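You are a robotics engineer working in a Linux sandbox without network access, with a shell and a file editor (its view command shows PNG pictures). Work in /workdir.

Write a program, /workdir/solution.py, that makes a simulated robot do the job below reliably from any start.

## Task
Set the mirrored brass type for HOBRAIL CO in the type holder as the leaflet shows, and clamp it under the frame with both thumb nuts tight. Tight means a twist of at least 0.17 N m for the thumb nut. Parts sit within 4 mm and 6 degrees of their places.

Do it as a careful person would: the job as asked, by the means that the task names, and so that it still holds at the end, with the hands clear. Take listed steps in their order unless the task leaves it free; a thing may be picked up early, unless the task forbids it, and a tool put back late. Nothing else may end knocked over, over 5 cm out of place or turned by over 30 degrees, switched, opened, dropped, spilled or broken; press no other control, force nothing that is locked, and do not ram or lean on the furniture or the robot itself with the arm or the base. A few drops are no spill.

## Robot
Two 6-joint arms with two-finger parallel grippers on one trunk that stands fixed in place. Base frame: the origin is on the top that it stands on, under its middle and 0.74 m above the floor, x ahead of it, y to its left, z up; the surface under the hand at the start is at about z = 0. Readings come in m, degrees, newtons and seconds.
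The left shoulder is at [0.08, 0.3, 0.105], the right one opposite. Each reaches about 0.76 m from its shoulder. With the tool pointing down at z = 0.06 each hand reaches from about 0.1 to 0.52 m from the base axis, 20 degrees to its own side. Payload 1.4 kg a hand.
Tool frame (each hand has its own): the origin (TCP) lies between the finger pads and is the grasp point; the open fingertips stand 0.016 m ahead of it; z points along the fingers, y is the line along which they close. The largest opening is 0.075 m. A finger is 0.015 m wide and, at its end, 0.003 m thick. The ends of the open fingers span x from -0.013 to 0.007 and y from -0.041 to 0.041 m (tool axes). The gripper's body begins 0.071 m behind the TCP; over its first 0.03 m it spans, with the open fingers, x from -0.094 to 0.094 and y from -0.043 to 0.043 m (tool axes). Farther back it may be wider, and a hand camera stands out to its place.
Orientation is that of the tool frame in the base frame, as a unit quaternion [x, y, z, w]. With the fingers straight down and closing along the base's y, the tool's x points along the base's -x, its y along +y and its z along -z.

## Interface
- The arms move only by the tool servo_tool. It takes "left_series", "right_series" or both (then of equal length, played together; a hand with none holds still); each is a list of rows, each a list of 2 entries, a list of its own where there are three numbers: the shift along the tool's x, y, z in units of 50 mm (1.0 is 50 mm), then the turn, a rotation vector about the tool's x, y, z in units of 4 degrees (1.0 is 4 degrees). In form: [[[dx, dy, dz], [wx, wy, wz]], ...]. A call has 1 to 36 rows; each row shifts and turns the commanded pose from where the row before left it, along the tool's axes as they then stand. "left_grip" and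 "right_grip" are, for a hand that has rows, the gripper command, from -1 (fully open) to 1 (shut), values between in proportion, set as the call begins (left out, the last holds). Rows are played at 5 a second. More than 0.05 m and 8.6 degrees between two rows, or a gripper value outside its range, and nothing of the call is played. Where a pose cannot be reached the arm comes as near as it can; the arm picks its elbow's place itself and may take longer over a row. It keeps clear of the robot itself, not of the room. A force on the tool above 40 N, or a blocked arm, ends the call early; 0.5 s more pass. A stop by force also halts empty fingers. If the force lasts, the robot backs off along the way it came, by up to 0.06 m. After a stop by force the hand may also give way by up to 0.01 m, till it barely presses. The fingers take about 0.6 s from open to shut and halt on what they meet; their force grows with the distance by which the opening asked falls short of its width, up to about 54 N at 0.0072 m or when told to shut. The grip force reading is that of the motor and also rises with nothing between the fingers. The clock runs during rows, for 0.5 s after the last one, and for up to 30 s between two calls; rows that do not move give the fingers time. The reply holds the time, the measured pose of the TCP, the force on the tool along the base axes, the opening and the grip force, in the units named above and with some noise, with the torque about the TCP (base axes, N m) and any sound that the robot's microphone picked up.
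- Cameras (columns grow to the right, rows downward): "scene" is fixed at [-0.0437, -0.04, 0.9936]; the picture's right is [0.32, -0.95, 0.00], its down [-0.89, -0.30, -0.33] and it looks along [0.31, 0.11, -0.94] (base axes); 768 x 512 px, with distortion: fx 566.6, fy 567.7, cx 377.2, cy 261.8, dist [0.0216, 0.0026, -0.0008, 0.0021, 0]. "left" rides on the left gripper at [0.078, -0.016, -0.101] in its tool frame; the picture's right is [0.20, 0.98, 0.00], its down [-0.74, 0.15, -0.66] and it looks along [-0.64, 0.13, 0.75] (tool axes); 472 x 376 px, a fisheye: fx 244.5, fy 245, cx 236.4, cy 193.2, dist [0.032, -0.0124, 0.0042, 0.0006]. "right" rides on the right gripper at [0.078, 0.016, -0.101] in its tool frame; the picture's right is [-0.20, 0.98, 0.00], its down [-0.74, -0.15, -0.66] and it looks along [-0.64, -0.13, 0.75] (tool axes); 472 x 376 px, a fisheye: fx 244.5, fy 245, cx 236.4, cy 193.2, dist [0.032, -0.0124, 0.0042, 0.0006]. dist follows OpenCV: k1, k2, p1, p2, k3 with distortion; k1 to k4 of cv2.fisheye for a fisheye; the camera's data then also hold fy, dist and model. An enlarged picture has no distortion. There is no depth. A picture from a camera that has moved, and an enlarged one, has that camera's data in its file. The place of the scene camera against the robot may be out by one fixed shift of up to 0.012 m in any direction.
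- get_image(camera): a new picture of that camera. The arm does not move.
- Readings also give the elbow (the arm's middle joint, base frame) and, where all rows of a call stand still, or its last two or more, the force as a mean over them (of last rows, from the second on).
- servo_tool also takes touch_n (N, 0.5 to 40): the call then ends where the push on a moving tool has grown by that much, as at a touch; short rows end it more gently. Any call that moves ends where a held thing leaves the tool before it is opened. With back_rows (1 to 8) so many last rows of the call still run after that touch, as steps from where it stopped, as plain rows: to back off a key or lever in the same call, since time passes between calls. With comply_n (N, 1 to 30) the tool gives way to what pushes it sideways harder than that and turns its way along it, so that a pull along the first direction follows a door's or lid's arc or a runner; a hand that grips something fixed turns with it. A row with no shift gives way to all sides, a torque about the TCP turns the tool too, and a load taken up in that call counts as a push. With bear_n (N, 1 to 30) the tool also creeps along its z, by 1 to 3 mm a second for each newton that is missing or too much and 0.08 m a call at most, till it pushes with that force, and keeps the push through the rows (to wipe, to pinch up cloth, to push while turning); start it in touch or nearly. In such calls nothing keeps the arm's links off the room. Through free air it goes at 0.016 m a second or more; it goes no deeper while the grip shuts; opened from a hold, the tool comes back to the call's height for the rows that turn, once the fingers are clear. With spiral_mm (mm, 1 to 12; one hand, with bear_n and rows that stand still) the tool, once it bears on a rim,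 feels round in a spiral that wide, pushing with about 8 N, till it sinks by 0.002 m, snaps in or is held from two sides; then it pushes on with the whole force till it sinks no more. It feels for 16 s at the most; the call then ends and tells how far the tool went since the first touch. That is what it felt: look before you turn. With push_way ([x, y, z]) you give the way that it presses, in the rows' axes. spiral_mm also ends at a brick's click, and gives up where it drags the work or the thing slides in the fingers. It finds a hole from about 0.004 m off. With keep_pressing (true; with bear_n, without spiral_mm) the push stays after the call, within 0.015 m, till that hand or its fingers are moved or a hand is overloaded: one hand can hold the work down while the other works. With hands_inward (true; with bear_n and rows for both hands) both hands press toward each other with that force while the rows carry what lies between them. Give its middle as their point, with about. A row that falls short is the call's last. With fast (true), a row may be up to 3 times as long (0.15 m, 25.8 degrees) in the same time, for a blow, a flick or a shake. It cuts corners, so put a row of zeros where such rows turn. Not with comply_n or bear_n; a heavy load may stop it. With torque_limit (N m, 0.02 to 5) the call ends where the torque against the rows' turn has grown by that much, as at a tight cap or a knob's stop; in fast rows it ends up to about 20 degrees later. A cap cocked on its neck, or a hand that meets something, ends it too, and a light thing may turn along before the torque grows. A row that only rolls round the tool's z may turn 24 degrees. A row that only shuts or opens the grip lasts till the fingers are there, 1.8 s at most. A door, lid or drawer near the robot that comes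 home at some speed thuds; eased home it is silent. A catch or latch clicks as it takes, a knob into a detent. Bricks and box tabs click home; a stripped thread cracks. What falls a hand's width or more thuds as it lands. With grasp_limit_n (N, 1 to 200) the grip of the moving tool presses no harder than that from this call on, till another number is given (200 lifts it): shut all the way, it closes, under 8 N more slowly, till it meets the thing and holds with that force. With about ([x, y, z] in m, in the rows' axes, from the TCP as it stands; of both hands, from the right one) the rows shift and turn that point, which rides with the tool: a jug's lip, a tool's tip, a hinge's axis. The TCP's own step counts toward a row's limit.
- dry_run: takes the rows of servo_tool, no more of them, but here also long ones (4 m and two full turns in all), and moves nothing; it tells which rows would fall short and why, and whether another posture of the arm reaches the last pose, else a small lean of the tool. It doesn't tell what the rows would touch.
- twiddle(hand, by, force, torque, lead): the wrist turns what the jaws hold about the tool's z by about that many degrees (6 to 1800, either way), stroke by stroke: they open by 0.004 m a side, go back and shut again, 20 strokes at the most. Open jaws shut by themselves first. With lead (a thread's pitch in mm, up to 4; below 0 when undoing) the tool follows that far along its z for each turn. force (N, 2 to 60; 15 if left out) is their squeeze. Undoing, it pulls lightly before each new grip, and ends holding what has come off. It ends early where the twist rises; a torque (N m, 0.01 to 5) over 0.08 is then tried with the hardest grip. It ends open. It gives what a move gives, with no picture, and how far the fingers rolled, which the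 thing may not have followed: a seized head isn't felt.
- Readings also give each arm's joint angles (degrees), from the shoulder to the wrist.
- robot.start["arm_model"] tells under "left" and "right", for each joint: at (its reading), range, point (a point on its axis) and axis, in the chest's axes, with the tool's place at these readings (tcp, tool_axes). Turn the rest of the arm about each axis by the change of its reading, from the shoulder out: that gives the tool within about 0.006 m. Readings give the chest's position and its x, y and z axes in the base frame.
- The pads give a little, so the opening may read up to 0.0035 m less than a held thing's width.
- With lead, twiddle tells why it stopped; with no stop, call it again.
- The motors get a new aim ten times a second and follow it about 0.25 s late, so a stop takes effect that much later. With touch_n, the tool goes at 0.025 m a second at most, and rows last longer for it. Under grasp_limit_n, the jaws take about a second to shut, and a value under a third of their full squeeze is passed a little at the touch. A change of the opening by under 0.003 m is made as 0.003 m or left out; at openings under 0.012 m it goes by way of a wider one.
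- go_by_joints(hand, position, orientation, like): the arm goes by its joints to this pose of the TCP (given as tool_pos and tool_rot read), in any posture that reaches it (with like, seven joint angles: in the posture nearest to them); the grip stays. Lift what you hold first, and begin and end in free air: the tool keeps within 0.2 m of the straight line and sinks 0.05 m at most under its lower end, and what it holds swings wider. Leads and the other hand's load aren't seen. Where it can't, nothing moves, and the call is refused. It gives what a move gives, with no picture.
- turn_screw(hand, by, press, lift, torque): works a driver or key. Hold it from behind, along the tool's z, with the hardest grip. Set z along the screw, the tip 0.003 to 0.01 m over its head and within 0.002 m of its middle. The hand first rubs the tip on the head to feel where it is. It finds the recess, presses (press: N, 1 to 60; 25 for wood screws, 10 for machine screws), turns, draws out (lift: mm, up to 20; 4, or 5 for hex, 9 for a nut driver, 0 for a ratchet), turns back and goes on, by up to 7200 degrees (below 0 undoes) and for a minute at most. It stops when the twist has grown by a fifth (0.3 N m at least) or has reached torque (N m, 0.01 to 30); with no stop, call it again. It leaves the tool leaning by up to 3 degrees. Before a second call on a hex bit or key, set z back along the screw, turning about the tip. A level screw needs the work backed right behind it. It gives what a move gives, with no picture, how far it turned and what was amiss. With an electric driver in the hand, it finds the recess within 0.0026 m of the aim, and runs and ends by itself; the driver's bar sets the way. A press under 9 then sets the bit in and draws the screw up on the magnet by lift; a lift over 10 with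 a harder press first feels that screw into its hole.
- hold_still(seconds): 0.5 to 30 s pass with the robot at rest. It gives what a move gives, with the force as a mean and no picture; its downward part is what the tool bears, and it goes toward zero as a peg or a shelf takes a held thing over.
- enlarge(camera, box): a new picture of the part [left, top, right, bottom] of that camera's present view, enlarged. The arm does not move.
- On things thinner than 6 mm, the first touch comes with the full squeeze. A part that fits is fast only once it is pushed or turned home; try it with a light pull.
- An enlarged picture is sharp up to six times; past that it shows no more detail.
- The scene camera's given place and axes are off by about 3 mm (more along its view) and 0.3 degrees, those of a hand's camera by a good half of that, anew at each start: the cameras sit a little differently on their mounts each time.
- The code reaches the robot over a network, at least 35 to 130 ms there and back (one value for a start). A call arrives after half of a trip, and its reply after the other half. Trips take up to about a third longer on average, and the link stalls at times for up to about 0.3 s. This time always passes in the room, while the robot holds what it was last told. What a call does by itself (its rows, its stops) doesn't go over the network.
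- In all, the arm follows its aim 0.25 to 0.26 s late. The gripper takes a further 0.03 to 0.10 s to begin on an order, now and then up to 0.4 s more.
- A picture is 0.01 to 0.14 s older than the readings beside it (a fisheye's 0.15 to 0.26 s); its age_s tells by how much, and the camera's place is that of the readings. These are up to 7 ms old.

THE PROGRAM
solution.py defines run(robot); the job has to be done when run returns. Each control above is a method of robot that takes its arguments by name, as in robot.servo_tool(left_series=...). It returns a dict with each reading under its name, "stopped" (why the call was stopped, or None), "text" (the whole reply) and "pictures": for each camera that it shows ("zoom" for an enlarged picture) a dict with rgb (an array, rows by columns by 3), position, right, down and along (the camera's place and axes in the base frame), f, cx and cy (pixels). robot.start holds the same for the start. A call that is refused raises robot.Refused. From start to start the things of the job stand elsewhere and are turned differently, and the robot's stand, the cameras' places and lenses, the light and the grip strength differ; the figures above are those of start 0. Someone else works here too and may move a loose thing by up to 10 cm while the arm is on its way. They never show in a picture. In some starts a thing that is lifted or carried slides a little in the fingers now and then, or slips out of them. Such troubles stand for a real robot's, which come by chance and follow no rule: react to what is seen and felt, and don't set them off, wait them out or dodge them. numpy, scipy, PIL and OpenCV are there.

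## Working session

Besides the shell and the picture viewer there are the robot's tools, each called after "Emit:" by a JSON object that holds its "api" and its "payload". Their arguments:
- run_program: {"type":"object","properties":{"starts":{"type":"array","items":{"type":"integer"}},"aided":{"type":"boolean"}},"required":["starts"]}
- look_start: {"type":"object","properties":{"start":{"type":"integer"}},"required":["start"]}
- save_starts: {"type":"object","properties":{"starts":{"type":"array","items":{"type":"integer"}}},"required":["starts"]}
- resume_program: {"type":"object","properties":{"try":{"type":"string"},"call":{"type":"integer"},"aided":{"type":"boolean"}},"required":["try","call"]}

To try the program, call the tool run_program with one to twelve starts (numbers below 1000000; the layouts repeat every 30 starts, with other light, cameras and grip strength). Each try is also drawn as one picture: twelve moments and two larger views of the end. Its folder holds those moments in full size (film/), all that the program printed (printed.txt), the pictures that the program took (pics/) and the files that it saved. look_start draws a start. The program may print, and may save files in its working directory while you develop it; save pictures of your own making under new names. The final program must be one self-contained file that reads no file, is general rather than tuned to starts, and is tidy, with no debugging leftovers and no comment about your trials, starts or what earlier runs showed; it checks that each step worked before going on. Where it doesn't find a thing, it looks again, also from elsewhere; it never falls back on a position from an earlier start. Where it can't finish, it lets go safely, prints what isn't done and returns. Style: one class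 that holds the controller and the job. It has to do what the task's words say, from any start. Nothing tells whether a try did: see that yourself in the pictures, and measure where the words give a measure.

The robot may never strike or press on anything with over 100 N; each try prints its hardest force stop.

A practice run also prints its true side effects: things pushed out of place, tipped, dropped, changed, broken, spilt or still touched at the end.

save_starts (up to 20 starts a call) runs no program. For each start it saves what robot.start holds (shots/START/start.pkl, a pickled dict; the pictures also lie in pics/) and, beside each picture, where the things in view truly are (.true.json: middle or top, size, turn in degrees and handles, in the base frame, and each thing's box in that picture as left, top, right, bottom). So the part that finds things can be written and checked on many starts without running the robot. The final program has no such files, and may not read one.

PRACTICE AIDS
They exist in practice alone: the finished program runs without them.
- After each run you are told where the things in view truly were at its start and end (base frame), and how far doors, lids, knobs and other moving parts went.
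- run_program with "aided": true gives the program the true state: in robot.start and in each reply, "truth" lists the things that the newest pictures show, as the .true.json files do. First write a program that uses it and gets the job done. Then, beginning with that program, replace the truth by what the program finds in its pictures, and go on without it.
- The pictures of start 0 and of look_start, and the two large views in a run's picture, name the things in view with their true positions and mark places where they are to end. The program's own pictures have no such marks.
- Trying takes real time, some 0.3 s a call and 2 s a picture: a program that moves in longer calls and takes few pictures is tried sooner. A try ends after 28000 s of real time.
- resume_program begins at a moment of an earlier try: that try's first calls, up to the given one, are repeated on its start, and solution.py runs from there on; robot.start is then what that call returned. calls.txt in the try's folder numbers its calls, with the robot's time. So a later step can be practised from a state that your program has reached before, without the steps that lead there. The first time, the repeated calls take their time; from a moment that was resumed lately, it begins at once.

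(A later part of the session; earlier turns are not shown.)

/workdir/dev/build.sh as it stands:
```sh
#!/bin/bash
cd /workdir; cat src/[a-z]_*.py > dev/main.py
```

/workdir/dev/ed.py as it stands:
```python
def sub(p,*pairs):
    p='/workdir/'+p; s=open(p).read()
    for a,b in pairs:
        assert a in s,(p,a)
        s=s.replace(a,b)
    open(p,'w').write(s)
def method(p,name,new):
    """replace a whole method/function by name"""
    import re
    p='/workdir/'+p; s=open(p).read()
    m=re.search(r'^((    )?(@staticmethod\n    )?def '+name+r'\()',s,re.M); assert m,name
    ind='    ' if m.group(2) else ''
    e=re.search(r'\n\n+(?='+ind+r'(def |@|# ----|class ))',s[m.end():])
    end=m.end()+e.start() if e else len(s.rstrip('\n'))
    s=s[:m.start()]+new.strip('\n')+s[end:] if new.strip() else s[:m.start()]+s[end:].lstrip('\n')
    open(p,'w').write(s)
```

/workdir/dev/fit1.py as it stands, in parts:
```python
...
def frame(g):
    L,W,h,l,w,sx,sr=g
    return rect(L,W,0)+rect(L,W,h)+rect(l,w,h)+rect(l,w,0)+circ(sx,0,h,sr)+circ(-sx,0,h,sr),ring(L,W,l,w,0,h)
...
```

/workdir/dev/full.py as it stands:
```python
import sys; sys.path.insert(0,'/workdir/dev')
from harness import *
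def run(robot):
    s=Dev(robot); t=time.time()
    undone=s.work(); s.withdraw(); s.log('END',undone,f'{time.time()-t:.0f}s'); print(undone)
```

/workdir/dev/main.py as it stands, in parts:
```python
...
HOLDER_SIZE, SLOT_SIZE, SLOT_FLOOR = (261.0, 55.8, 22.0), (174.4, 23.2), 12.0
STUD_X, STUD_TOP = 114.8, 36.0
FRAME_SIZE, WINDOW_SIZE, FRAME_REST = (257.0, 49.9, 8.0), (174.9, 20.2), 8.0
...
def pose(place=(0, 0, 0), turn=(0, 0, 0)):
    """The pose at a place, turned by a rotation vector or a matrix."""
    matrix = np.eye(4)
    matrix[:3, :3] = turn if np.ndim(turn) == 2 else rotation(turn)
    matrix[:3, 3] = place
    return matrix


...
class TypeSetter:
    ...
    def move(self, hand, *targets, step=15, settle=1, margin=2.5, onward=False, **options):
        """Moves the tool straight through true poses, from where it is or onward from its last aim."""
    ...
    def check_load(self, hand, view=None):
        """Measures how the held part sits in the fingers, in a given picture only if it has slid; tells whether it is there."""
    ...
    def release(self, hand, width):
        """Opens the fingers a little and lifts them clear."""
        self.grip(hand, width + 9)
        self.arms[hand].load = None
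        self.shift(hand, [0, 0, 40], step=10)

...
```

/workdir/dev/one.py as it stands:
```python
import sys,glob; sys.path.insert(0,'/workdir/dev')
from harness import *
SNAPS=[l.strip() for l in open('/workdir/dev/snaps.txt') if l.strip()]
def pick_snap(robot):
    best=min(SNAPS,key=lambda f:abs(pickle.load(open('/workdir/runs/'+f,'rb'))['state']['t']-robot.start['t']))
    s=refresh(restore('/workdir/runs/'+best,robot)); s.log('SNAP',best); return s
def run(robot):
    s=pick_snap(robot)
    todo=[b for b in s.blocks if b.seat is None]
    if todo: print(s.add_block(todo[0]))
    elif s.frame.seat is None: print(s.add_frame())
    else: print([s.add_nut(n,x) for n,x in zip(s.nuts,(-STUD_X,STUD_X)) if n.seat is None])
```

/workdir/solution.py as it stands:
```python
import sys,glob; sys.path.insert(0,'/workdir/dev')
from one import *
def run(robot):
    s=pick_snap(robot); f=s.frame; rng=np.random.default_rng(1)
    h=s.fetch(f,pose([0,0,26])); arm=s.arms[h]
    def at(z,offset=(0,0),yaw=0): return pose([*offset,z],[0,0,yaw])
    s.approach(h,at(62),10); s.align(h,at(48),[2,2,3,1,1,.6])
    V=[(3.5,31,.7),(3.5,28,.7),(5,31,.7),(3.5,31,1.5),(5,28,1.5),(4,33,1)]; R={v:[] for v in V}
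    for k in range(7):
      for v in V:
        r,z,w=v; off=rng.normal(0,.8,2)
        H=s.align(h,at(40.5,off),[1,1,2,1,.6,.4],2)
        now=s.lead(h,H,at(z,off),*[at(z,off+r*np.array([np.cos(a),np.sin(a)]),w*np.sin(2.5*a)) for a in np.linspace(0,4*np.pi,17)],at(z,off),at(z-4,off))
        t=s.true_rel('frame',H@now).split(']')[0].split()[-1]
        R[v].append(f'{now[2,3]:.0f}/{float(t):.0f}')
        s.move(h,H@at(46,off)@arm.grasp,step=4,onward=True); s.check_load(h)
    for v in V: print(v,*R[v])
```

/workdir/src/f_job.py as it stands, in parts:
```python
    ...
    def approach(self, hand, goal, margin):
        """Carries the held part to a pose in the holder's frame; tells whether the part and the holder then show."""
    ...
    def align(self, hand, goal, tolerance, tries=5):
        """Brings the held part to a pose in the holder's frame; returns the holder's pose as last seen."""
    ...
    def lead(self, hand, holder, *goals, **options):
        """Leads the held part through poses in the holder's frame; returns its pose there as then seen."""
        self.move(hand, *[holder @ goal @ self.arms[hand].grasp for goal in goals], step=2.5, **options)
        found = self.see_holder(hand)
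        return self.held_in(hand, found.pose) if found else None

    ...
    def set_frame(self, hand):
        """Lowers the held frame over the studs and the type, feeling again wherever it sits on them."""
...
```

```bash
cd /workdir && cat src/d_find.py
```

```text
    def calibrate_arm(self, hand):
        """Learns an arm's errors from varied views of the holder and the frame, afresh if later views don't bear them out."""
        arm, marks = self.arms[hand], [part for part in (self.frame, self.holder) if part.seat is None and part.pose is not None]
        options = [(target, self.solve(hand, target)[0]) for part in marks for end in (-80, 0, 80)
                   for target in self.vantages(hand, carry(part.pose, [end, 0, 0]), (110, 130), 15)]
        visited, good, bad = [self.joints(hand)], 0, 0
        while options and good < 8 and len(visited) < 25:
            if good == 0:
                arm.errors, arm.spread = np.zeros(12), np.diag(ARM_ERRORS ** 2)
            novelty = [min(np.linalg.norm((joints - other) * [2, 2, 2, 2, 2, 1]) for other in visited) for _, joints in options]
            target, joints = options.pop(np.argsort(novelty)[-1 if good else min(4 * len(visited) - 4, len(options) // 2)])
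            visited.append(joints)
            self.travel(hand, target, 110)
            for part in marks:
                view = self.shoot(hand, carry(part.pose, part.shape.corners * [1.1, 1.8, 1]))
                found = view and self.locate(view, part, part.pose, 1.5, 0.3)
                if found and found.share > 0.45 and found.score > (0.68 if good else 0.77) and found.strain < 6:
                    self.absorb(found)
                    good += 1
                elif found and found.share > 0.45 and good:
                    bad += 1
            if bad > good + 1:
                good, bad = 0, 0
        return good >= 4

    def calibrate(self):
        for hand, arm in self.arms.items():
            self.make_way(hand)
            self.grip(hand, 75)
            self.travel(hand, pointing_down([280, 250 * arm.side, 120], 0), 120)
            self.calibrate_mount(hand)
            self.grip(hand, 30)
            self.calibrate_arm(hand)

    def vantages(self, hand, point, heights, margin=6):
        """Tool poses from which the hand's camera has a clear view of a point."""
        for yaw, lean, height in itertools.product(range(-180, 180, 30), (0, 20), heights):
            target = pointing_down([0, 0, height], yaw, lean)
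            eye = carry(target, self.arms[hand].mount[:3, 3])
            ahead = (eye[2] - point[2]) * np.tan(np.radians(lean * 0.6 + 12))
            target[:2, 3] = point[:2] - eye[:2] - rotation([0, 0, yaw])[:2, 0] * ahead
            if self.feasible(hand, target, 40, margin):
                yield target

    def nearest(self, hand, targets):
        """One of the tool poses that take the least turning of the joints; None if there is none."""
        return min(targets, default=None,
                   key=lambda target: np.linalg.norm(self.solve(hand, target)[0] - self.joints(hand)) + 30 * self.random.random())

    # ---- The bench ----

    def parking(self, hand, bearing=60, radius=320):
        """A high tool pose at a bearing outward from the arm's base."""
        arm = self.arms[hand]
        place = arm.points[0] * [1, 1, 0] + rotation([0, 0, bearing * arm.side]) @ [radius, 0, 160]
        return pointing_down(place, bearing * arm.side, 22)

    def park(self, hand, target=None):
        target = self.parking(hand) if target is None else target
        if np.linalg.norm(difference(target, self.tool(hand))[:3]) > 30:
            self.travel(hand, target, 140)

    def make_way(self, hand):
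        """Takes the other hand aside."""
        other = HANDS[1 - HANDS.index(hand)]
        place, side = self.tool(other)[:3, 3], self.arms[other].side
        if place[1] * side < 450 or place[2] < 130 or self.state[other + "_elbow"][1] * side < 0.285:
            self.park(other)

    def unveil(self, points):
        """Takes both arms to where they hide the fewest of the points from the scene camera; tells which then show."""
        eye, shown = self.camera_pose(self.scene.lens)[:3, 3], np.ones(len(points), bool)
        for hand in sorted(HANDS, key=lambda hand: abs(self.tool(hand)[1, 3])):
            stands = [*itertools.product((60, 85, 110, 40, 20, -20), (220, 340)), (40, 420), (60, 420)]
            options = [self.parking(hand, bearing, radius) for bearing, radius in stands]
            veils = [hidden(points, eye, self.limbs(hand, self.solve(hand, target)[0])) for target in options]
            best = int(np.argmin([veil.sum() for veil in veils]))
            self.park(hand, options[best])
            shown &= ~veils[best]
        return shown

    def find_board(self):
        self.unveil(np.array(list(itertools.product(range(130, 460, 30), range(-200, 380, 30), [20.0]))))
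        view = self.shoot("scene", box_corners((60, -520, 0), (560, 620, 0)))
        shape, middle = board_shape(), np.array([300.0, 0, BOARD_TOP])
        start = self.sweep(self.edge_maps(view, middle, 750, 4), shape, pose(middle), np.arange(70, 110, 0.7), 250)[0][1]
        found = self.fit(view, shape, start, self.view_spread(view, start, 6, 1), view.blockers)
        if found is not None and found.score > 0.3:
            self.board = self.levelled(found.pose, BOARD_TOP)
        return self.board is not None

    def find_long(self, part):
        """Finds the holder or the frame through the scene camera, with the arms at one place after another."""
        grid = carry(self.board, list(itertools.product(range(-270, 271, 30), range(-120, 211, 30), [10])))
        guesses = [(pose(self.board[:3, 3] + [0, 0, raised]), 300) for raised in ((0,) if part is self.holder else (FRAME_REST, 0))]
        part.askew, wanted = part.trace is not None, grid
        if part.askew:
            guesses += [(pose(part.trace + [0, 0, raised], [roll, 0, 0]), 130)
                        for raised, roll in ((33, 0), (12, 25), (12, -25), (33, 25), (33, -25), (18, 47), (18, -47))]
        for attempt, share in enumerate((0.75, 0.55, 0.55, 0.45, 0.3)):
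            self.unveil(wanted)
            view = self.shoot("scene", grid)
            fits = [found for guess, radius in guesses for found in self.long_fits(view, part, guess, radius)]
            finds = [self.confirm(part, rough) for rough in sorted(fits, key=lambda found: -found.score - 0.2 * found.share)[:4]]
            best = max((found for found in finds if found), key=lambda found: found.score + 0.2 * found.share, default=None)
            if best is not None and best.share > share:
                part.raised = best.guess[2, 3] - BOARD_TOP
                part.pose = self.settled(part, best.pose) if part.askew else self.levelled(self.absorb(best), best.guess[2, 3])
                return True
            wanted = grid[self.random.random(len(grid)) < 0.03] if best is None or attempt == 1 else carry(best.pose, part.shape.points)
        return False

    def confirm(self, part, rough):
        """A close fit of a long part where a rough one has it; None if that doesn't bear it out."""
        guess = rough.pose if part.askew else self.levelled(rough.pose, rough.guess[2, 3])
        view = self.shoot("scene", carry(guess, part.shape.corners * [1.1, 1.5, 1]))
        found = view and self.locate(view, part, guess, 4, 0.5)
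        return found if found and found.score > max(0.55, 0.7 - 0.2 * found.share) and (part.askew or self.tells_apart(part, found)) else None

    def long_fits(self, view, part, guess, radius):
        """Rough fits of a long part at the likeliest places in a picture, within a radius of a guess."""
        (shape, members), starts = self.assembly(part), []
        maps = self.edge_maps(view, guess[:3, 3] + [0, 0, shape.plane], radius + 160, 2.5)
        self.blank(maps, carry(self.board, box_corners((-600, -600, 0), (600, -BOARD_SIZE[1] / 2, 0))), 0)
        for _, start in self.sweep(maps, shape, guess, np.arange(0, 180, 1.5), radius, 3):
            if len(starts) < radius // 100 and all(np.linalg.norm(start[:3, 3] - other[:3, 3]) > 35 for other in starts):
                starts.append(start)
        occluders = view.blockers + self.obstacles(*members) * part.askew
        fits = [self.fit(view, shape, start, self.view_spread(view, start, 5, 1.5, part.askew), occluders) for start in starts]
        return [found for found in fits if found is not None]

    def tells_apart(self, part, found):
        """Whether a fit shows this long part and not its look-alike: the frame is the one with the bare board inside."""
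        other = self.frame if part is self.holder else self.holder
        if other.pose is not None and other.seat is None and np.linalg.norm(other.pose[:2, 3] - found.pose[:2, 3]) < 40:
            return False
        view = found.view
        rival = self.fit(view, other.shape, found.pose, self.view_spread(view, found.pose, 5, 0.5) + np.diag([0, 0, 30, 0, 0, 0]),
                         view.blockers, pose([0, 0, part.shape.plane - other.shape.plane]) @ found.pose)
        return other.seat is not None or rival is None or rival.score < found.score

    @staticmethod
    def levelled(where, height):
        """A long part's pose laid flat at a height, with its x axis toward the robot's left."""
        return pose([*where[:2, 3], height], [0, 0, heading(where[:3, 0]) % 180])

    def off_board(self, points):
        """How far points lie beyond the board's edge; negative on the board."""
        return (abs(carry(inverse(self.board), points)[..., :2]) - np.array(BOARD_SIZE) / 2).max(-1)

    def floors(self, point):
        """The heights that the surface at a point may have: the board's, the table's or, at the edge, either."""
        outside = self.off_board(point)
        return [BOARD_TOP] * int(outside < 12) + [0.0] * int(outside > -6)

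    def surroundings(self):
        """The leaflet behind the board and the robot's own posts and base plates, as solids."""
        edge = -BOARD_SIZE[1] / 2 - 6
        leaflet = [(x, y, z) for x in (-600, 600) for y, z in ((edge, -20), (edge - 130, 300), (edge - 400, 300), (edge - 400, -20))]
        bases = [arm.points[0] * [1, 1, 0] for arm in self.arms.values()]
        posts = [np.vstack([circle(0, 42, z, 8) for z in (-20, 150)]) + base for base in bases + [np.zeros(3)]]
        plates = [box_corners((-36, -100, -20), (36, 100, 12)) + base for base in bases]
        return [solid(corners) for corners in [carry(self.board, leaflet)] + posts + plates]

    def feasible(self, hand, target, opening, margin):
        """Whether the arm reaches a pose and keeps a margin to the surroundings there."""
        if self.solve(hand, target)[1] < 5:
            return False
        return clearance(carry(target, hand_points(opening)), self.walls).min() > margin

    # ---- Loose parts ----

    def judge(self, found):
        """Rates a fit from 0 to about 1, by its edges, its colour and its letter."""
        shape, view = found.shape, found.view
        merit = found.score + 0.08 * (shape.name == "nut")
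        middle = shape.corners.mean(0)
        points = carry(found.pose, middle + (shape.points[found.shown] - middle) * 0.7)
        colours = self.sample(view, self.project(view, points)[0][None])[0]
        golden = (colours[:, 0] - colours[:, 2] > 0.3).mean()
        if shape.glyph is not None and found.pose[2, 2] > 0.8:
            merit = 0.6 * merit + 0.45 * self.glyph_match(view, shape, found.pose, view.blockers)
        # Steel may mirror the wooden table, so a golden tint counts only a little against it.
        return merit - (max(0, 0.6 - golden) if shape.brass else 0.15 * golden)

    def explained(self, found):
        """The share of the picture's edges on and around a fitted part that its model accounts for."""
        shape, view, cell = found.shape, found.view, 3
        middle = carry(found.pose, shape.corners).mean(0)
        centre, scale = self.project(view, middle)[0], view.focal / np.linalg.norm(middle - view.pose[:3, 3]) / cell
        patch = self.sample(view, np.dstack(np.meshgrid(*[np.arange(-75, 76)] * 2)) * scale + centre)
        slopes = [cv2.Sobel(cv2.GaussianBlur(patch, (0, 0), 0.8), cv2.CV_32F, i, 1 - i) for i in (0, 1)]
        power = np.sqrt(sum((slope ** 2).mean(2) for slope in slopes)).clip(0.12, 0.5) - 0.12

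        def cells(points):
            return np.int32((self.project(view, carry(found.pose, points))[0] - centre) / scale + 75.5)

        area, lines = np.zeros((2, 151, 151), np.uint8)
        cv2.fillConvexPoly(area, cv2.convexHull(cells(shape.corners * 1.25 - shape.corners.mean(0) * 0.25)), 1)
        ends = [cells((shape.points + shape.runs * side)[found.shown]) for side in (-0.5, 0.5)]
        cv2.polylines(lines, np.stack(ends, 1), False, 1, 5)
        return (power * lines).sum() / ((power * (area | lines)).sum() + 1e-6)

    def identify(self, view, maps, centres, kinds, askew):
        """The part, out of (shape, way of lying) kinds, that best explains the edges near one of the centres."""
        trials = []
        for centre, (shape, rest) in itertools.product(centres, kinds):
            upright = rest[2, 2] > 0.99
            yaws = np.arange(0, (shape.period or 1) if upright else 360, 12 if askew else 7.5)
            for rank, (score, start) in enumerate(self.sweep(maps, shape, pose(centre) @ rest, yaws, 11)[:3]):
                if upright and shape.glyph is not None:
                    score = 0.8 * score + 0.15 * self.glyph_match(view, shape, start, [])
                trials.append((score - 0.04 * rank * (not upright), shape, start))
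        trials.sort(key=lambda trial: -trial[0])
        fixed, fits = self.obstacles(*self.loose()), []
        for score, shape, start in trials[:24 if askew else 8]:
            found = score > 0.2 and self.fit(view, shape, start, self.view_spread(view, start, 1.2, 4, askew), view.blockers + fixed)
            if found and found.share > 0.6 and clearance(carry(found.pose, shape.corners).mean(0)[None], fixed)[0] > 1:
                found.merit = self.judge(found)
                found.rating = found.merit + 0.5 * self.explained(found)
                fits.append(found)
        return max(fits, key=lambda found: found.rating + 0.06 * (found.pose[2, 2] > 0.8), default=None)

    def convincing(self, found, askew):
        """Whether a fit shows a real part; askew, off the board and where a hand once met nothing, it takes more."""
        middle = carry(found.pose, found.shape.corners).mean(0)
        if clearance(middle[None], self.walls)[0] < 6:
            return False
        doubt = 0.1 * sum(np.linalg.norm((middle - place)[:2]) < 15 for place in self.phantoms)
        if found.view.camera == "scene":
            return found.merit > 0.56 + doubt
        return found.rating > (1.19 if askew else 1.03 if self.off_board(middle) < -5 else 1.11) + doubt

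    def footings(self, eye, point, askew):
        """Where a part seen toward a point would be: its place on the floor, or its middle on whatever the sight meets."""
        ray = (point - eye) / (point[2] - eye[2])
        if askew:
            middles = eye + np.outer(np.arange(70, 8, -1) - eye[2], ray)
            room = np.minimum(clearance(middles, self.obstacles(*self.loose())), middles[:, 2] - BOARD_TOP * (self.off_board(middles) < 0))
            return [middles[np.argmax(room < 9.5)]]
        middles = [(eye + ray * (floor + 15 - eye[2]), floor) for floor in (BOARD_TOP, 0.0)]
        return [np.r_[middle[:2], floor] for middle, floor in middles if floor in self.floors(middle)]

    def spot(self, view, centre, radius, manner):
        """The small parts, not yet known, that a picture shows lying in a manner within a square around centre."""
        kinds, askew = self.kinds(manner), manner == "askew"
        if view is None or not kinds:
            return []
        maps = self.edge_maps(view, np.r_[centre[:2], BOARD_TOP + 22], radius + 45, 1.0)
        fixtures = [carry(where, part.shape.corners) for part in (self.holder, self.frame) if (where := self.whereabouts(part)) is not None]
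        for corners in view.hulls[:3] + ([] if askew else fixtures + self.rests):
            self.blank(maps, corners, 2.5)
        sums = np.array([cv2.blur(layer, (24, 24)) for layer in maps.layers])
        busy = np.minimum(sums[:4], sums[4:]).max(0)
        columns, rows = np.meshgrid(*[np.arange(len(busy))] * 2)
        ground = maps.origin + np.dstack([columns, rows, 0 * rows])
        busy[busy < maximum_filter(busy, 9)] = 0
        busy[(abs(ground - centre)[..., :2] > radius).any(-1) | (carry(inverse(self.board), ground)[..., 1] < -BOARD_SIZE[1] / 2)] = 0

        def strike(shape, where, reach):
            column, row = self.cast(maps, carry(where, shape.corners).mean(0))
            busy[np.hypot(rows - row, columns - column) < reach] = 0

        for part in self.loose():
            if part.pose is not None:
                strike(part.shape, part.pose, 20)
        finds = []
        for _ in range(14):
            peak = np.unravel_index(busy.argmax(), busy.shape)
            if busy[peak] < 0.035:
                break
            centres = [place for place in self.footings(maps.eye, ground[peak], askew)
                       if not hidden(place[None] + [0, 0, 15], maps.eye, view.blockers)[0]]
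            found = self.identify(view, maps, centres, kinds, askew)
            busy[np.hypot(rows - peak[0], columns - peak[1]) < 15] = 0
            if found and self.convincing(found, askew):
                finds.append(found)
                strike(found.shape, found.pose, 24)
        return finds

    def loose(self):
        return [part for part in self.blocks + self.nuts if part.seat is None]

    def tiles(self, size, margin):
        """The middles of squares that cover the board, and the table around it by a margin."""
        low, high = np.array(BOARD_SIZE) / -2 - [margin, 0], np.array(BOARD_SIZE) / 2 + margin
        ranges = [np.linspace(a + size / 2, b - size / 2, int(np.ceil((b - a) / size))) for a, b in zip(low, high)]
        return carry(self.board, list(itertools.product(*ranges, [0])))

    def kinds(self, manner):
        """The (shape, way of lying) pairs to look for: all loose parts upright, missing ones flat, lost ones askew."""
        parts = [part for part in self.loose() if manner == "upright" or part.pose is None and (manner == "flat" or part.trace is not None)]
        ways = {"upright": lambda shape: shape.rests[:1], "askew": tumbles,
                "flat": lambda shape: shape.rests[:len(shape.rests) - 2 * (shape.period == 180)]}[manner]
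        return [(shape, way) for shape in {part.shape.name: part.shape for part in parts}.values() for way in ways(shape)]

    def clues(self):
        """Yields places worth a close look, each with whether a part may lie askew there."""
        unseen, tried = self.tiles(30, 110), []
        traces = [part.trace for part in self.loose() if part.pose is None and part.trace is not None]
        perches = [carry(part.pose, [x, 0, 0]) for part in (self.frame, self.holder) for x in (-90, 0, 90)
                   if traces and part.seat is None and part.pose is not None]
        perches.sort(key=lambda place: np.linalg.norm(place - traces[0]))

        def fresh(views, manner):
            finds = [found for view in views for found in self.spot(*view, manner)]
            places = [(found.merit < 0.68, carry(found.pose, found.shape.corners).mean(0)) for found in finds]
            for _, place in sorted(places, key=lambda entry: (entry[0], entry[1][1])):
                known = [carry(part.pose, part.shape.corners).mean(0) for part in self.loose() if part.pose is not None]
                if all(np.linalg.norm((place - other)[:2]) > 22 for other in known + tried):
                    tried.append(place)
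                    yield place, False

        yield from [(trace, False) for trace in traces]
        for attempt in range(3):
            shown = self.unveil(unseen + [0, 0, 12])
            views = [(self.shoot("scene", centre + box_corners((-115, -115, 0), (115, 115, 20))), centre, 108)
                     for centre in self.tiles(200, 110) if (abs(unseen[shown] - centre).max(1) < 100).any()]
            yield from fresh(views, "upright")
            if sum(part.pose is None for part in self.loose()) < 3:
                yield from fresh(views, "flat")
            if attempt == 0:
                yield from [(place, True) for place in traces + perches]
            unseen = unseen[~shown]
            if not len(unseen):
                break
        yield from [(place, True) for place in perches + sorted(self.tiles(130, 110), key=lambda centre: centre[1])]

    @staticmethod
    def nearer_first(point):
        return HANDS if point[1] > 0 else HANDS[::-1]

    def inspect(self, centre, askew):
        """Takes a close look at a place with the nearer hand that can, and notes the parts that show there."""
        centre = np.r_[centre[:2], BOARD_TOP]
        for hand in self.nearer_first(centre):
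            target = self.nearest(hand, self.vantages(hand, centre, (120,), 12))
            if target is not None and self.arms[hand].load is None:
                self.make_way(hand)
                self.grip(hand, 75)
                self.travel(hand, target, 120)
                return self.take_stock(hand, centre, 75, askew)

    def take_stock(self, hand, centre, radius, askew=False):
        """Gives the places of the new parts that this hand's camera shows around centre to parts of their kinds."""
        view = self.shoot(hand, centre + box_corners((-radius - 10, -radius - 10, 0), (radius + 10, radius + 10, 25)))
        for manner in ("upright", "flat", "askew")[:2 + askew]:
            for found in sorted(self.spot(view, centre, radius, manner), key=lambda found: -found.rating):
                twins = sorted((part for part in self.loose() if part.shape is found.shape), key=lambda part: part.pose is not None)
                if twins[0].pose is None or (len(twins) == 1 and manner == "upright" and found.merit > 0.85):
                    twins[0].askew = manner == "askew"
                    twins[0].pose = self.settled(twins[0], found.pose)

    @staticmethod
    def lose(part, place=None):
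        """Forgets a part's pose, but not the place to look for it first."""
        place = carry(part.pose, part.shape.corners).mean(0) if place is None else place
        part.pose, part.trace = None, np.r_[place[:2], BOARD_TOP]

    def search(self, *parts):
        """Looks for small parts until all are known; tells whether they are."""
        for place, askew in self.clues():
            self.inspect(place, askew)
            if all(part.pose is not None for part in parts):
                return True
        return False
```

```bash
cd /workdir && cat src/g_nuts.py src/h_run.py
```

```text
    # ---- The nuts ----

    def swing(self, hand, centre):
        """The widest run of falling yaws of a nut at centre through which the hand can turn it."""
        runs, last = [], None
        for yaw in np.arange(720, 0, -7.5):
            target = self.holder.pose @ pose(centre, [0, 0, yaw]) @ self.arms[hand].grasp
            joints = self.solve(hand, target)[0] if self.feasible(hand, target, 40, 8) else None
            if joints is not None:
                if last is None or abs(joints - last).max() > 40:
                    runs.append([])
                runs[-1].append(yaw)
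            last = joints
        return max(runs, key=len, default=[])

    def twist(self, hand, holder, centre, yaws, **options):
        """Turns the hand about a nut's axis from the first yaw through the others; returns how far it got."""
        arm, before = self.arms[hand], self.joints(hand)
        first, *targets = [holder @ pose(centre, [0, 0, yaw]) @ arm.grasp for yaw in yaws]
        arm.aim = self.forward(hand, self.closest(hand, first, 2.5))[0]
        self.move(hand, *targets, onward=True, **options)
        return abs((self.joints(hand) - before) @ self.forward(hand, before)[1][5])

    def start_nut(self, hand, nut, x):
        """Sets the held nut on a stud and gives it a first turn; tells whether it then holds against a light pull."""
        yaws = self.swing(hand, [x, 0, STUD_TOP])
        for attempt in range(5 if len(yaws) > 6 else 0):
            centre = np.r_[self.random.normal([x, 0], 0.8 * (attempt > 1)), STUD_TOP + 4]
            goal = pose(centre, [0, 0, yaws[0]])
            if not self.approach(hand, pose([0, 0, 20]) @ goal, 40):
                return False
            holder = self.align(hand, pose([0, 0, 8]) @ goal, [2, 2, 3, 1, 1, 8])
            holder = holder if holder is None else self.align(hand, goal, [0.7, 0.7, 1.3, 1, 1, 8], 7)
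            if holder is None:
                return False
            self.play(hand, [STILL] * 8, bear_n=3)
            nut.turned = self.twist(hand, holder, centre, yaws, bear_n=3)
            before = self.tool(hand)[2, 3]
            self.shift(hand, [0, 0, 10], step=3)
            if self.tool(hand)[2, 3] - before < 2.5 and self.opening(hand) > 6:
                self.shift(hand, [0, 0, -7], step=3)
                return True
        return False

    def regain(self, hand):
        """Lifts the hand and finds the holder anew."""
        self.shift(hand, [0, 0, 50], step=10)
        if self.look_at(hand, self.holder, 5, 3) is not None:
            self.holder.pose = self.levelled(self.holder.pose, BOARD_TOP)
            return True
        found = self.find_long(self.holder)
        self.make_way(hand)
        return found

    def tighten(self, hand, nut, x):
        """Runs a started nut down stroke by stroke, then twists it until it has twice withstood the torque."""
        arm, snug, held, torque, faults = self.arms[hand], False, 0, 0.28, 0
        on_nut, arm.load, arm.grasp = arm.load is nut, None, nut.shape.grasps[0].pose
        for _ in range(50):
            nut.seat = pose([x, 0, max(FRAME_TOP, STUD_TOP - 0.5 - nut.turned / 360 * PITCH)])
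            centre = nut.seat[:3, 3] + [0, 0, 1]
            self.grip(hand, nut.shape.width + 16)
            yaws = self.swing(hand, centre)
            if not yaws or faults > 6:
                return False
            stroke = [self.holder.pose @ pose(centre, [0, 0, yaw]) @ arm.grasp for yaw in yaws]
            here = int(np.argmin(abs(wrapped(np.array(yaws) - heading(self.held_in(hand, self.holder.pose)[:3, 0])))))
            first = min(here, len(yaws) // 3) if snug else 0
            if on_nut:
                self.move(hand, *stroke[first:here + 1][::-1])
            else:
                first = self.random.integers(len(yaws) // 2 + 1)
                self.travel(hand, pose([0, 0, 25]) @ stroke[first])
                self.align(hand, pose(centre + [0, 0, 20], [0, 0, yaws[first]]), [2, 2, 3, 2, 2, 10])
            holder = self.align(hand, pose(centre, [0, 0, yaws[first]]), [2, 2, 1.6, 2, 2, 10])
            on_nut = holder is not None
            if not on_nut:
                faults += 1 if self.regain(hand) else 4
            elif snug:
                reply = self.call("twiddle", hand=hand, by=60, force=60, torque=torque)
                held = held + 1 if "torque" in (reply["stopped"] or "") else 0
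                if held == 2:
                    return True
                torque = max(0.21, torque - 0.02 * (held == 0))
            else:
                self.grip(hand, 0, grasp_limit_n=40)
                if self.opening(hand) < 9:
                    self.lose(nut, self.whereabouts(nut)[:3, 3])
                    nut.seat, nut.hand = None, None
                    return False
                if abs(self.opening(hand) + 1 - nut.shape.width) < 2.5:
                    nut.turned += self.twist(hand, holder, centre, yaws[first:], torque_limit=0.12)
                    snug = nut.turned > (1700 if self.state["stopped"] else 2600)
        return False

    # ---- The job ----

    def prepare(self):
        """Finds the board, the holder and the frame, calibrates both arms on them and finds the small parts."""
        if not self.find_board():
            return False
        self.walls = self.surroundings()
        if not self.find_long(self.holder) or not self.find_long(self.frame):
            return False
        self.frame_home = self.frame.pose
        self.rests = [carry(self.frame.pose, box_corners((x - 12, -37, -self.frame.raised), (x + 12, 37, 0.1))) for x in (-80, 80)]
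        self.calibrate()
        self.search(*self.loose())
        self.draw_holder()
        return True

    def draw_holder(self):
        """Moves the holder a little way out if it stands too close to an arm's base to work in."""
        holder, obstacles = self.holder, self.obstacles(self.holder) + [solid(rest) for rest in self.rests]
        rim = np.vstack([np.linspace(*edge, 25) for edge in outline(rectangle(*HOLDER_SIZE[:2], 5))])

        def cramp(where):
            return max(0, 165 - self.reaches(carry(where, [[x, 0, 0] for x in np.linspace(-STUD_X, STUD_X, 9)])).min())

        if cramp(holder.pose) < 15:
            return
        steps = [np.array([x, y, 0, 0, 0, yaw]) for x in range(0, 36, 5) for y in range(-30, 31, 10) for yaw in range(-18, 19, 3)]
        steps = [step for step in steps if np.hypot(*step[:2]) <= 35 and clearance(carry(nudged(holder.pose, step), rim), obstacles).min() > 14]
        steps.sort(key=lambda step: cramp(nudged(holder.pose, step)) + 0.1 * np.linalg.norm(step))
        here = self.holds(holder, holder.pose)
        for goal in [nudged(holder.pose, step) for step in steps[:10]]:
            there = self.holds(holder, goal)
            shared = [key for key in here if key in there]
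            if shared and cramp(goal) < cramp(holder.pose) - 10:
                hand, number = min(shared, key=lambda key: here[key] + there[key])
                if self.pick(hand, holder, holder.shape.grasps[number], lift=18):
                    for height in (8, 5, -3):
                        self.move(hand, pose([0, 0, height]) @ goal @ self.arms[hand].grasp, step=4)
                    holder.pose = goal
                self.release(hand, holder.shape.width + 5)
                if self.look_at(hand, holder, 5, 3) is None:
                    self.find_long(holder)
                return

    def choose(self, part, place):
        """Of like loose parts, lets this one be the one that lies nearest to a place."""
        twins = [other for other in self.loose() if other.shape is part.shape]
        ranked = sorted(twins, key=lambda other: np.inf if other.pose is None else np.linalg.norm(other.pose[:3, 3] - place))
        for other, whereabouts in zip(twins, [(other.pose, other.trace, other.askew) for other in ranked]):
            other.pose, other.trace, other.askew = whereabouts

    def add_block(self, block):
        self.choose(block, carry(self.holder.pose, [self.line_end()[0] - 100, 0, 0]))
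        for attempt in range(6):
            hand = self.fetch(block, self.in_slot(self.line_end()[0] + block.shape.width / 2 + 2, 0, SLOT_FLOOR + 4))
            if hand is None:
                return False
            if not (self.set_block(hand, block, attempt) or self.opening(hand) > 6 and self.set_block(hand, block, attempt + 1)):
                self.give_up(hand, block)
            elif self.check_line(hand, block):
                return True
        return False

    def add_frame(self):
        for _ in range(3):
            hand = self.fetch(self.frame, pose([0, 0, HOLDER_SIZE[2] + 4]))
            if hand is None:
                return False
            if self.set_frame(hand):
                return True
            self.give_up(hand, self.frame)
        return False

    def add_nut(self, nut, x):
        for _ in range(3):
            if nut.hand is None:
                self.choose(nut, carry(self.holder.pose, [3 * x, 0, 0]))
                hand = self.fetch(nut, pose([x, 0, STUD_TOP]))
                if hand is None:
                    return False
                if not self.start_nut(hand, nut, x):
                    self.give_up(hand, nut)
                    continue
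                nut.hand = hand
            hand = nut.hand
            self.make_way(hand)
            tight = self.tighten(hand, nut, x)
            self.release(hand, nut.shape.width + 6)
            return tight
        return False

    def recover(self):
        """Frees the hands, and looks afresh at all that is not yet set."""
        self.withdraw()
        if self.frame_home is not None:
            for part in (self.holder, self.frame):
                if part.seat is None:
                    self.find_long(part)
            self.calibrate()
            for part in self.loose():
                if part.pose is not None:
                    self.lose(part)

    def persist(self, name, step, *arguments):
        """Does a step, up to three times; tells whether it worked."""
        for again in range(3):
            try:
                if again:
                    self.recover()
                if step(*arguments):
                    return True
            except Exception as error:
                print(f"Trouble with the {name}: {error!r}")
        return False

    def work(self):
        """Does the steps in their order; returns the names of those that are not done."""
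        steps = [("search for the parts", self.prepare)]
        steps += [("spacer" if block.shape.name == "_" else "letter " + block.shape.name, self.add_block, block) for block in self.blocks]
        steps += [("frame", self.add_frame)]
        nuts = [(side + " nut", self.add_nut, nut, x) for side, nut, x in zip(("right", "left"), self.nuts, (-STUD_X, STUD_X))]
        for number, step in enumerate(steps):
            if not self.persist(*step):
                return [name for name, *_ in steps[number:] + nuts]
        return [step[0] for step in nuts if not self.persist(*step)]

    def withdraw(self):
        """Puts down whatever is held and takes both hands clear."""
        for hand, arm in self.arms.items():
            if arm.load is not None:
                self.give_up(hand, arm.load)
        for hand in sorted(HANDS, key=lambda hand: abs(self.tool(hand)[1, 3])):
            self.park(hand)


def run(robot):
    setter = TypeSetter(robot)
    undone = setter.work()
    setter.withdraw()
    print("Not done: " + ", ".join(undone) if undone else "The type is set and clamped.")
```

```bash
cd /workdir && python3 - <<'E'
import sys; sys.path.insert(0,'dev')
from ed import *
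method('src/f_job.py','set_frame','''    def set_frame(self, hand):
        """Lowers the held frame over the studs and the type, circling lightly wherever it sits on them."""
        arm, seat = self.arms[hand], HOLDER_SIZE[2]

        def at(z, offset=(0, 0), yaw=0.0):
            return pose([*offset, z], [0, 0, yaw])

        if not self.approach(hand, at(62), 10) or self.align(hand, at(48), [2, 2, 3, 1, 1, 0.6]) is None:
            return False
        for attempt in range(12):
            offset = self.random.normal(0, 0.8, 2) * (attempt > 2)
            holder = self.align(hand, at(40.5, offset), [0.7, 0.6, 1.5, 1, 0.6, 0.25], 6)
            now = holder if holder is None else self.lead(hand, holder, at(31, offset))
            if now is not None and now[2, 3] > STUD_TOP - 2.5:
                circling = [at(31, offset + 5 * np.array([np.cos(angle), np.sin(angle)]), 0.7 * np.sin(2.5 * angle))
                            for angle in np.linspace(0, 4 * np.pi, 17)]
                now = self.lead(hand, holder, *circling, at(31, offset), at(27, offset), onward=True)
            if now is None:
                return False
            if now[2, 3] < STUD_TOP - 2.5:
                now = self.lead(hand, holder, at(seat - 4, offset), onward=True)
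                if now is not None and now[2, 3] < seat + 6.5:
                    self.frame.seat = at(seat)
                    self.release(hand, FRAME_SIZE[1])
                    return True
            self.move(hand, holder @ at(42, offset) @ arm.grasp, step=4, onward=True)
            self.check_load(hand)
        return False
''')
E
dev/build.sh && python3 -c "import sys; sys.path.insert(0,'dev'); import main" && tail -32 src/f_job.py && cp dev/one.py solution.py
```

```text
        self.lose(newest, self.whereabouts(newest)[:3, 3])
        newest.seat = None
        return False

    def set_frame(self, hand):
        """Lowers the held frame over the studs and the type, circling lightly wherever it sits on them."""
        arm, seat = self.arms[hand], HOLDER_SIZE[2]

        def at(z, offset=(0, 0), yaw=0.0):
            return pose([*offset, z], [0, 0, yaw])

        if not self.approach(hand, at(62), 10) or self.align(hand, at(48), [2, 2, 3, 1, 1, 0.6]) is None:
            return False
        for attempt in range(12):
            offset = self.random.normal(0, 0.8, 2) * (attempt > 2)
            holder = self.align(hand, at(40.5, offset), [0.7, 0.6, 1.5, 1, 0.6, 0.25], 6)
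            now = holder if holder is None else self.lead(hand, holder, at(31, offset))
            if now is not None and now[2, 3] > STUD_TOP - 2.5:
                circling = [at(31, offset + 5 * np.array([np.cos(angle), np.sin(angle)]), 0.7 * np.sin(2.5 * angle))
                            for angle in np.linspace(0, 4 * np.pi, 17)]
                now = self.lead(hand, holder, *circling, at(31, offset), at(27, offset), onward=True)
            if now is None:
                return False
            if now[2, 3] < STUD_TOP - 2.5:
                now = self.lead(hand, holder, at(seat - 4, offset), onward=True)
                if now is not None and now[2, 3] < seat + 6.5:
                    self.frame.seat = at(seat)
                    self.release(hand, FRAME_SIZE[1])
                    return True
            self.move(hand, holder @ at(42, offset) @ arm.grasp, step=4, onward=True)
            self.check_load(hand)
        return False
```

Emit:
{"api": "resume_program", "payload": {"try": "050_start36", "call": 617, "aided": true}}

```text
start 36: the program ran to its end; ended at 913 s after 32 calls; force stops 0; side effects: none; picture: runs/056_start36/film.png
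truly, at the start (base frame, m): type holder middle [0.275, 0.116, 0.03], turned -74.0 degrees; letter h block middle [0.257, -0.207, 0.024], turned 28.0 degrees; letter o block middle [0.328, 0.426, 0.024], turned -132.0 degrees; letter b block middle [0.373, -0.259, 0.024], turned -8.0 degrees; letter r block middle [0.493, 0.362, 0.024], turned -152.0 degrees; letter a block middle [0.292, 0.316, 0.024], turned 96.0 degrees; letter i block middle [0.469, -0.084, 0.024], turned 80.0 degrees; letter l block middle [0.332, -0.122, 0.024], turned 25.0 degrees; spacer block middle [0.22, 0.302, 0.024], turned -107.0 degrees; letter c block middle [0.226, -0.258, 0.024], turned 47.0 degrees; letter o block middle [0.466, 0.16, 0.024], turned -179.0 degrees; clamp frame middle [0.38, 0.09, 0.024], turned -90.0 degrees; thumb nut middle [0.453, 0.209, 0.02], turned -28.0 degrees; thumb nut middle [0.48, -0.028, 0.02], turned -105.0 degrees; type board middle [0.345, 0.09, 0.01], turned -90.0 degrees; type leaflet middle [0.624, 0.192, 0.133], turned -90.0 degrees
truly, at the end (base frame, m): type holder middle [0.275, 0.115, 0.03], turned -74.0 degrees; letter h block middle [0.297, 0.041, 0.036], turned 106.0 degrees; letter o block middle [0.255, 0.188, 0.036], turned 106.0 degrees; letter b block middle [0.286, 0.077, 0.036], turned -74.0 degrees; letter r block middle [0.282, 0.092, 0.036], turned -74.0 degrees; letter a block middle [0.277, 0.111, 0.036], turned -74.0 degrees; letter i block middle [0.272, 0.127, 0.036], turned 106.0 degrees; letter l block middle [0.269, 0.14, 0.036], turned -74.0 degrees; spacer block middle [0.265, 0.153, 0.036], turned 106.0 degrees; letter c block middle [0.26, 0.168, 0.036], turned -74.0 degrees; letter o block middle [0.291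, 0.059, 0.036], turned 106.0 degrees; clamp frame middle [0.276, 0.115, 0.038], turned -74.0 degrees; thumb nut middle [0.453, 0.209, 0.02], turned -28.0 degrees; thumb nut middle [0.48, -0.028, 0.02], turned -105.0 degrees; type board middle [0.345, 0.09, 0.01], turned -90.0 degrees; blue t-shirt middle [0.282, -0.519, 0.032], its own corners (two of the hem, then the upper outer ends) [[0.361, -0.515, 0.001], [0.289, -0.523, 0.001], [0.233, -0.421, 0.001], [0.337, -0.596, 0.001]], the middle of its top edge [0.198, -0.497, 0.005], 20% lying open
True
```

```bash
cd /workdir && tail -30 runs/056_start36/dbg.txt | cut -c1-170; cp dev/full.py solution.py
```

```text
[617 t=882] SNAP 050_start36/snap617.pkl
[617 t=882] PLAN frame [389.  90.  20.] ('left', 1, array([ 0.,  0., -1.]), None) 0.1s
[620 t=887] 278 locate left frame sc 0.80 sh 0.57 st 1.8 [ 0.1  0.7 -0.5 -0.7 -0.3 -0.1] err [8.85 0.75] yaw -0.2 tz 0.024 tilt 0
[622 t=889] 279 locate left frame sc 0.80 sh 0.55 st 2.2 [-0.2 -1.4 -0.9 -0.9 -0.1 -0. ] err [ 8.56 -0.59] yaw -0.2 tz 0.024 tilt 0
[624 t=890] 280 locate left frame sc 0.74 sh 0.50 st 1.6 [ 0.9  1.3 -0.3 -0.6 -0.2  0.2] err [9.49 0.86] yaw -0.1 tz 0.024 tilt 0
[626 t=891] 281 locate left frame sc 0.76 sh 0.49 st 1.4 [ 0.3  0.5 -0.1 -0.6 -0.1 -0. ] err [9.72 1.35] yaw -0.1 tz 0.024 tilt 0
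[628 t=893] 282 locate left frame sc 0.75 sh 0.50 st 1.4 [ 0.3  0.1 -0.1 -0.6 -0.2  0. ] err [9.98 1.46] yaw -0.0 tz 0.024 tilt 0
[632 t=897] 283 fit left frame sc 0.74 sh 0.45 st 1.4 [ 0.2 -0.4  1.7 -1.5 -0.2 -0.1] err [8.62 2.51] yaw -0.0 tz 0.061 tilt 1
[632 t=897] 284 fit x9 left frame sc 0.73 sh 0.45 st 0.7 [ 0.2 -0.4  1.9 -1.7 -0.1 -0.1] err [8.58 2.51] yaw -0.0 tz 0.061 tilt 1
[632 t=897]    load True w 49.6 F 54.3 in tool [-10.95   0.21  16.16] [-0.17 -1.66  0.11]
[634 t=900] 285 fit left frame sc 0.74 sh 0.46 st 0.7 [ 0.   0.4 -0.7  0.3  0.2 -0.1] err [8.75 2.03] yaw -0.8 tz 0.08 tilt 1
[634 t=900] 286 fit x9 left frame sc 0.73 sh 0.47 st 0.5 [ 0.1  0.4 -1.1  0.5  0.3 -0. ] err [8.79 2.06] yaw -0.8 tz 0.08 tilt 1
[634 t=900]    load True w 49.6 F 53.8 in tool [-10.57   0.36  16.88] [-0.01 -1.3   0.17]
[635 t=900] 287 fit x5 left holder sc 0.81 sh 0.27 st 1.6 [0.4 2.  1.7 0.2 0.  0.2] err [8.07 3.05] yaw -0.5 tz 0.03 tilt 0
[635 t=900]     at [-2.9  0.1 64.8] [ 0.2  0.6 -0.3] F [0.2, -0.8, -1.5] TRUE [-1.92  0.55 64.  ] tilt 1
[636 t=900] 288 fit x4 left holder sc 0.82 sh 0.27 st 1.6 [0.5 1.5 1.8 0.2 0.  0.1] err [8.13 2.62] yaw -0.6 tz 0.03 tilt 0
[636 t=900]     at [-2.5  0.1 64.7] [ 0.1  0.6 -0.3] F [0.2, -0.8, -1.5] TRUE [-1.92  0.55 64.  ] tilt 1
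[638 t=902] 289 fit x6 left holder sc 0.78 sh 0.39 st 1.6 [ 1.3  1.6  1.6  0.3 -0.   0.2] err [8.94 2.7 ] yaw -0.5 tz 0.03 tilt 0
[638 t=902]     at [-0.2  0.5 49.6] [0.1 0.1 0. ] F [-0.3, 0.7, -2.6] TRUE [ 0.28  0.96 50.  ] tilt 2
[639 t=902] 290 fit x8 left holder sc 0.75 sh 0.40 st 1.7 [ 1.6  1.6  1.4  0.2 -0.2  0.4] err [9.22 2.73] yaw -0.3 tz 0.03 tilt 0
[639 t=902]     at [-0.3  0.7 49.7] [ 0.2 -0.  -0.2] F [-0.3, 0.7, -2.6] TRUE [ 0.28  0.96 50.  ] tilt 2
[641 t=904] 291 fit x6 left holder sc 0.80 sh 0.31 st 1.3 [ 1.   1.2  1.3 -0.1 -0.1  0.1] err [8.71 2.25] yaw -0.6 tz 0.03 tilt 0
[641 t=904]     at [ 0.  -1.  39.9] [-0.2 -0.2  0.1] F [1.1, 0.7, -2.0] TRUE [ 0.  0. 39.] tilt 2
[643 t=905] 292 fit x8 left holder sc 0.75 sh 0.39 st 1.5 [ 0.9  1.3  1.4  0.  -0.3  0.1] err [8.6  2.42] yaw -0.6 tz 0.03 tilt 0
[643 t=905]     at [ 0.4 -0.3 39.5] [ 0.2 -0.3  0.1] F [-0.3, 0.0, -1.4] TRUE [ 0.  0. 39.] tilt 2
[645 t=908] 293 fit x9 left holder sc 0.73 sh 0.41 st 1.3 [ 1.1  0.4  0.5 -0.4  0.  -0. ] err [8.8  1.53] yaw -0.7 tz 0.03 tilt 0
[645 t=908]     at [ 1.2 -0.5 32. ] [-0.7 -0.1  0.4] F [1.5, -1.3, -0.5] TRUE [ 0.96 -0.28 31.  ] tilt 2
[647 t=910] 294 fit x4 left holder sc 0.82 sh 0.36 st 1.3 [ 0.9  0.3  0.9 -0.3 -0.4  0.1] err [8.59 1.43] yaw -0.6 tz 0.03 tilt 0
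[647 t=910]     at [-0.6 -1.2 22.9] [-0.5  0.4  0.1] F [-0.1, -0.4, 0.4] TRUE [-0.28 -0.96 23.  ] tilt 1
[649 t=913] FRAME True
```

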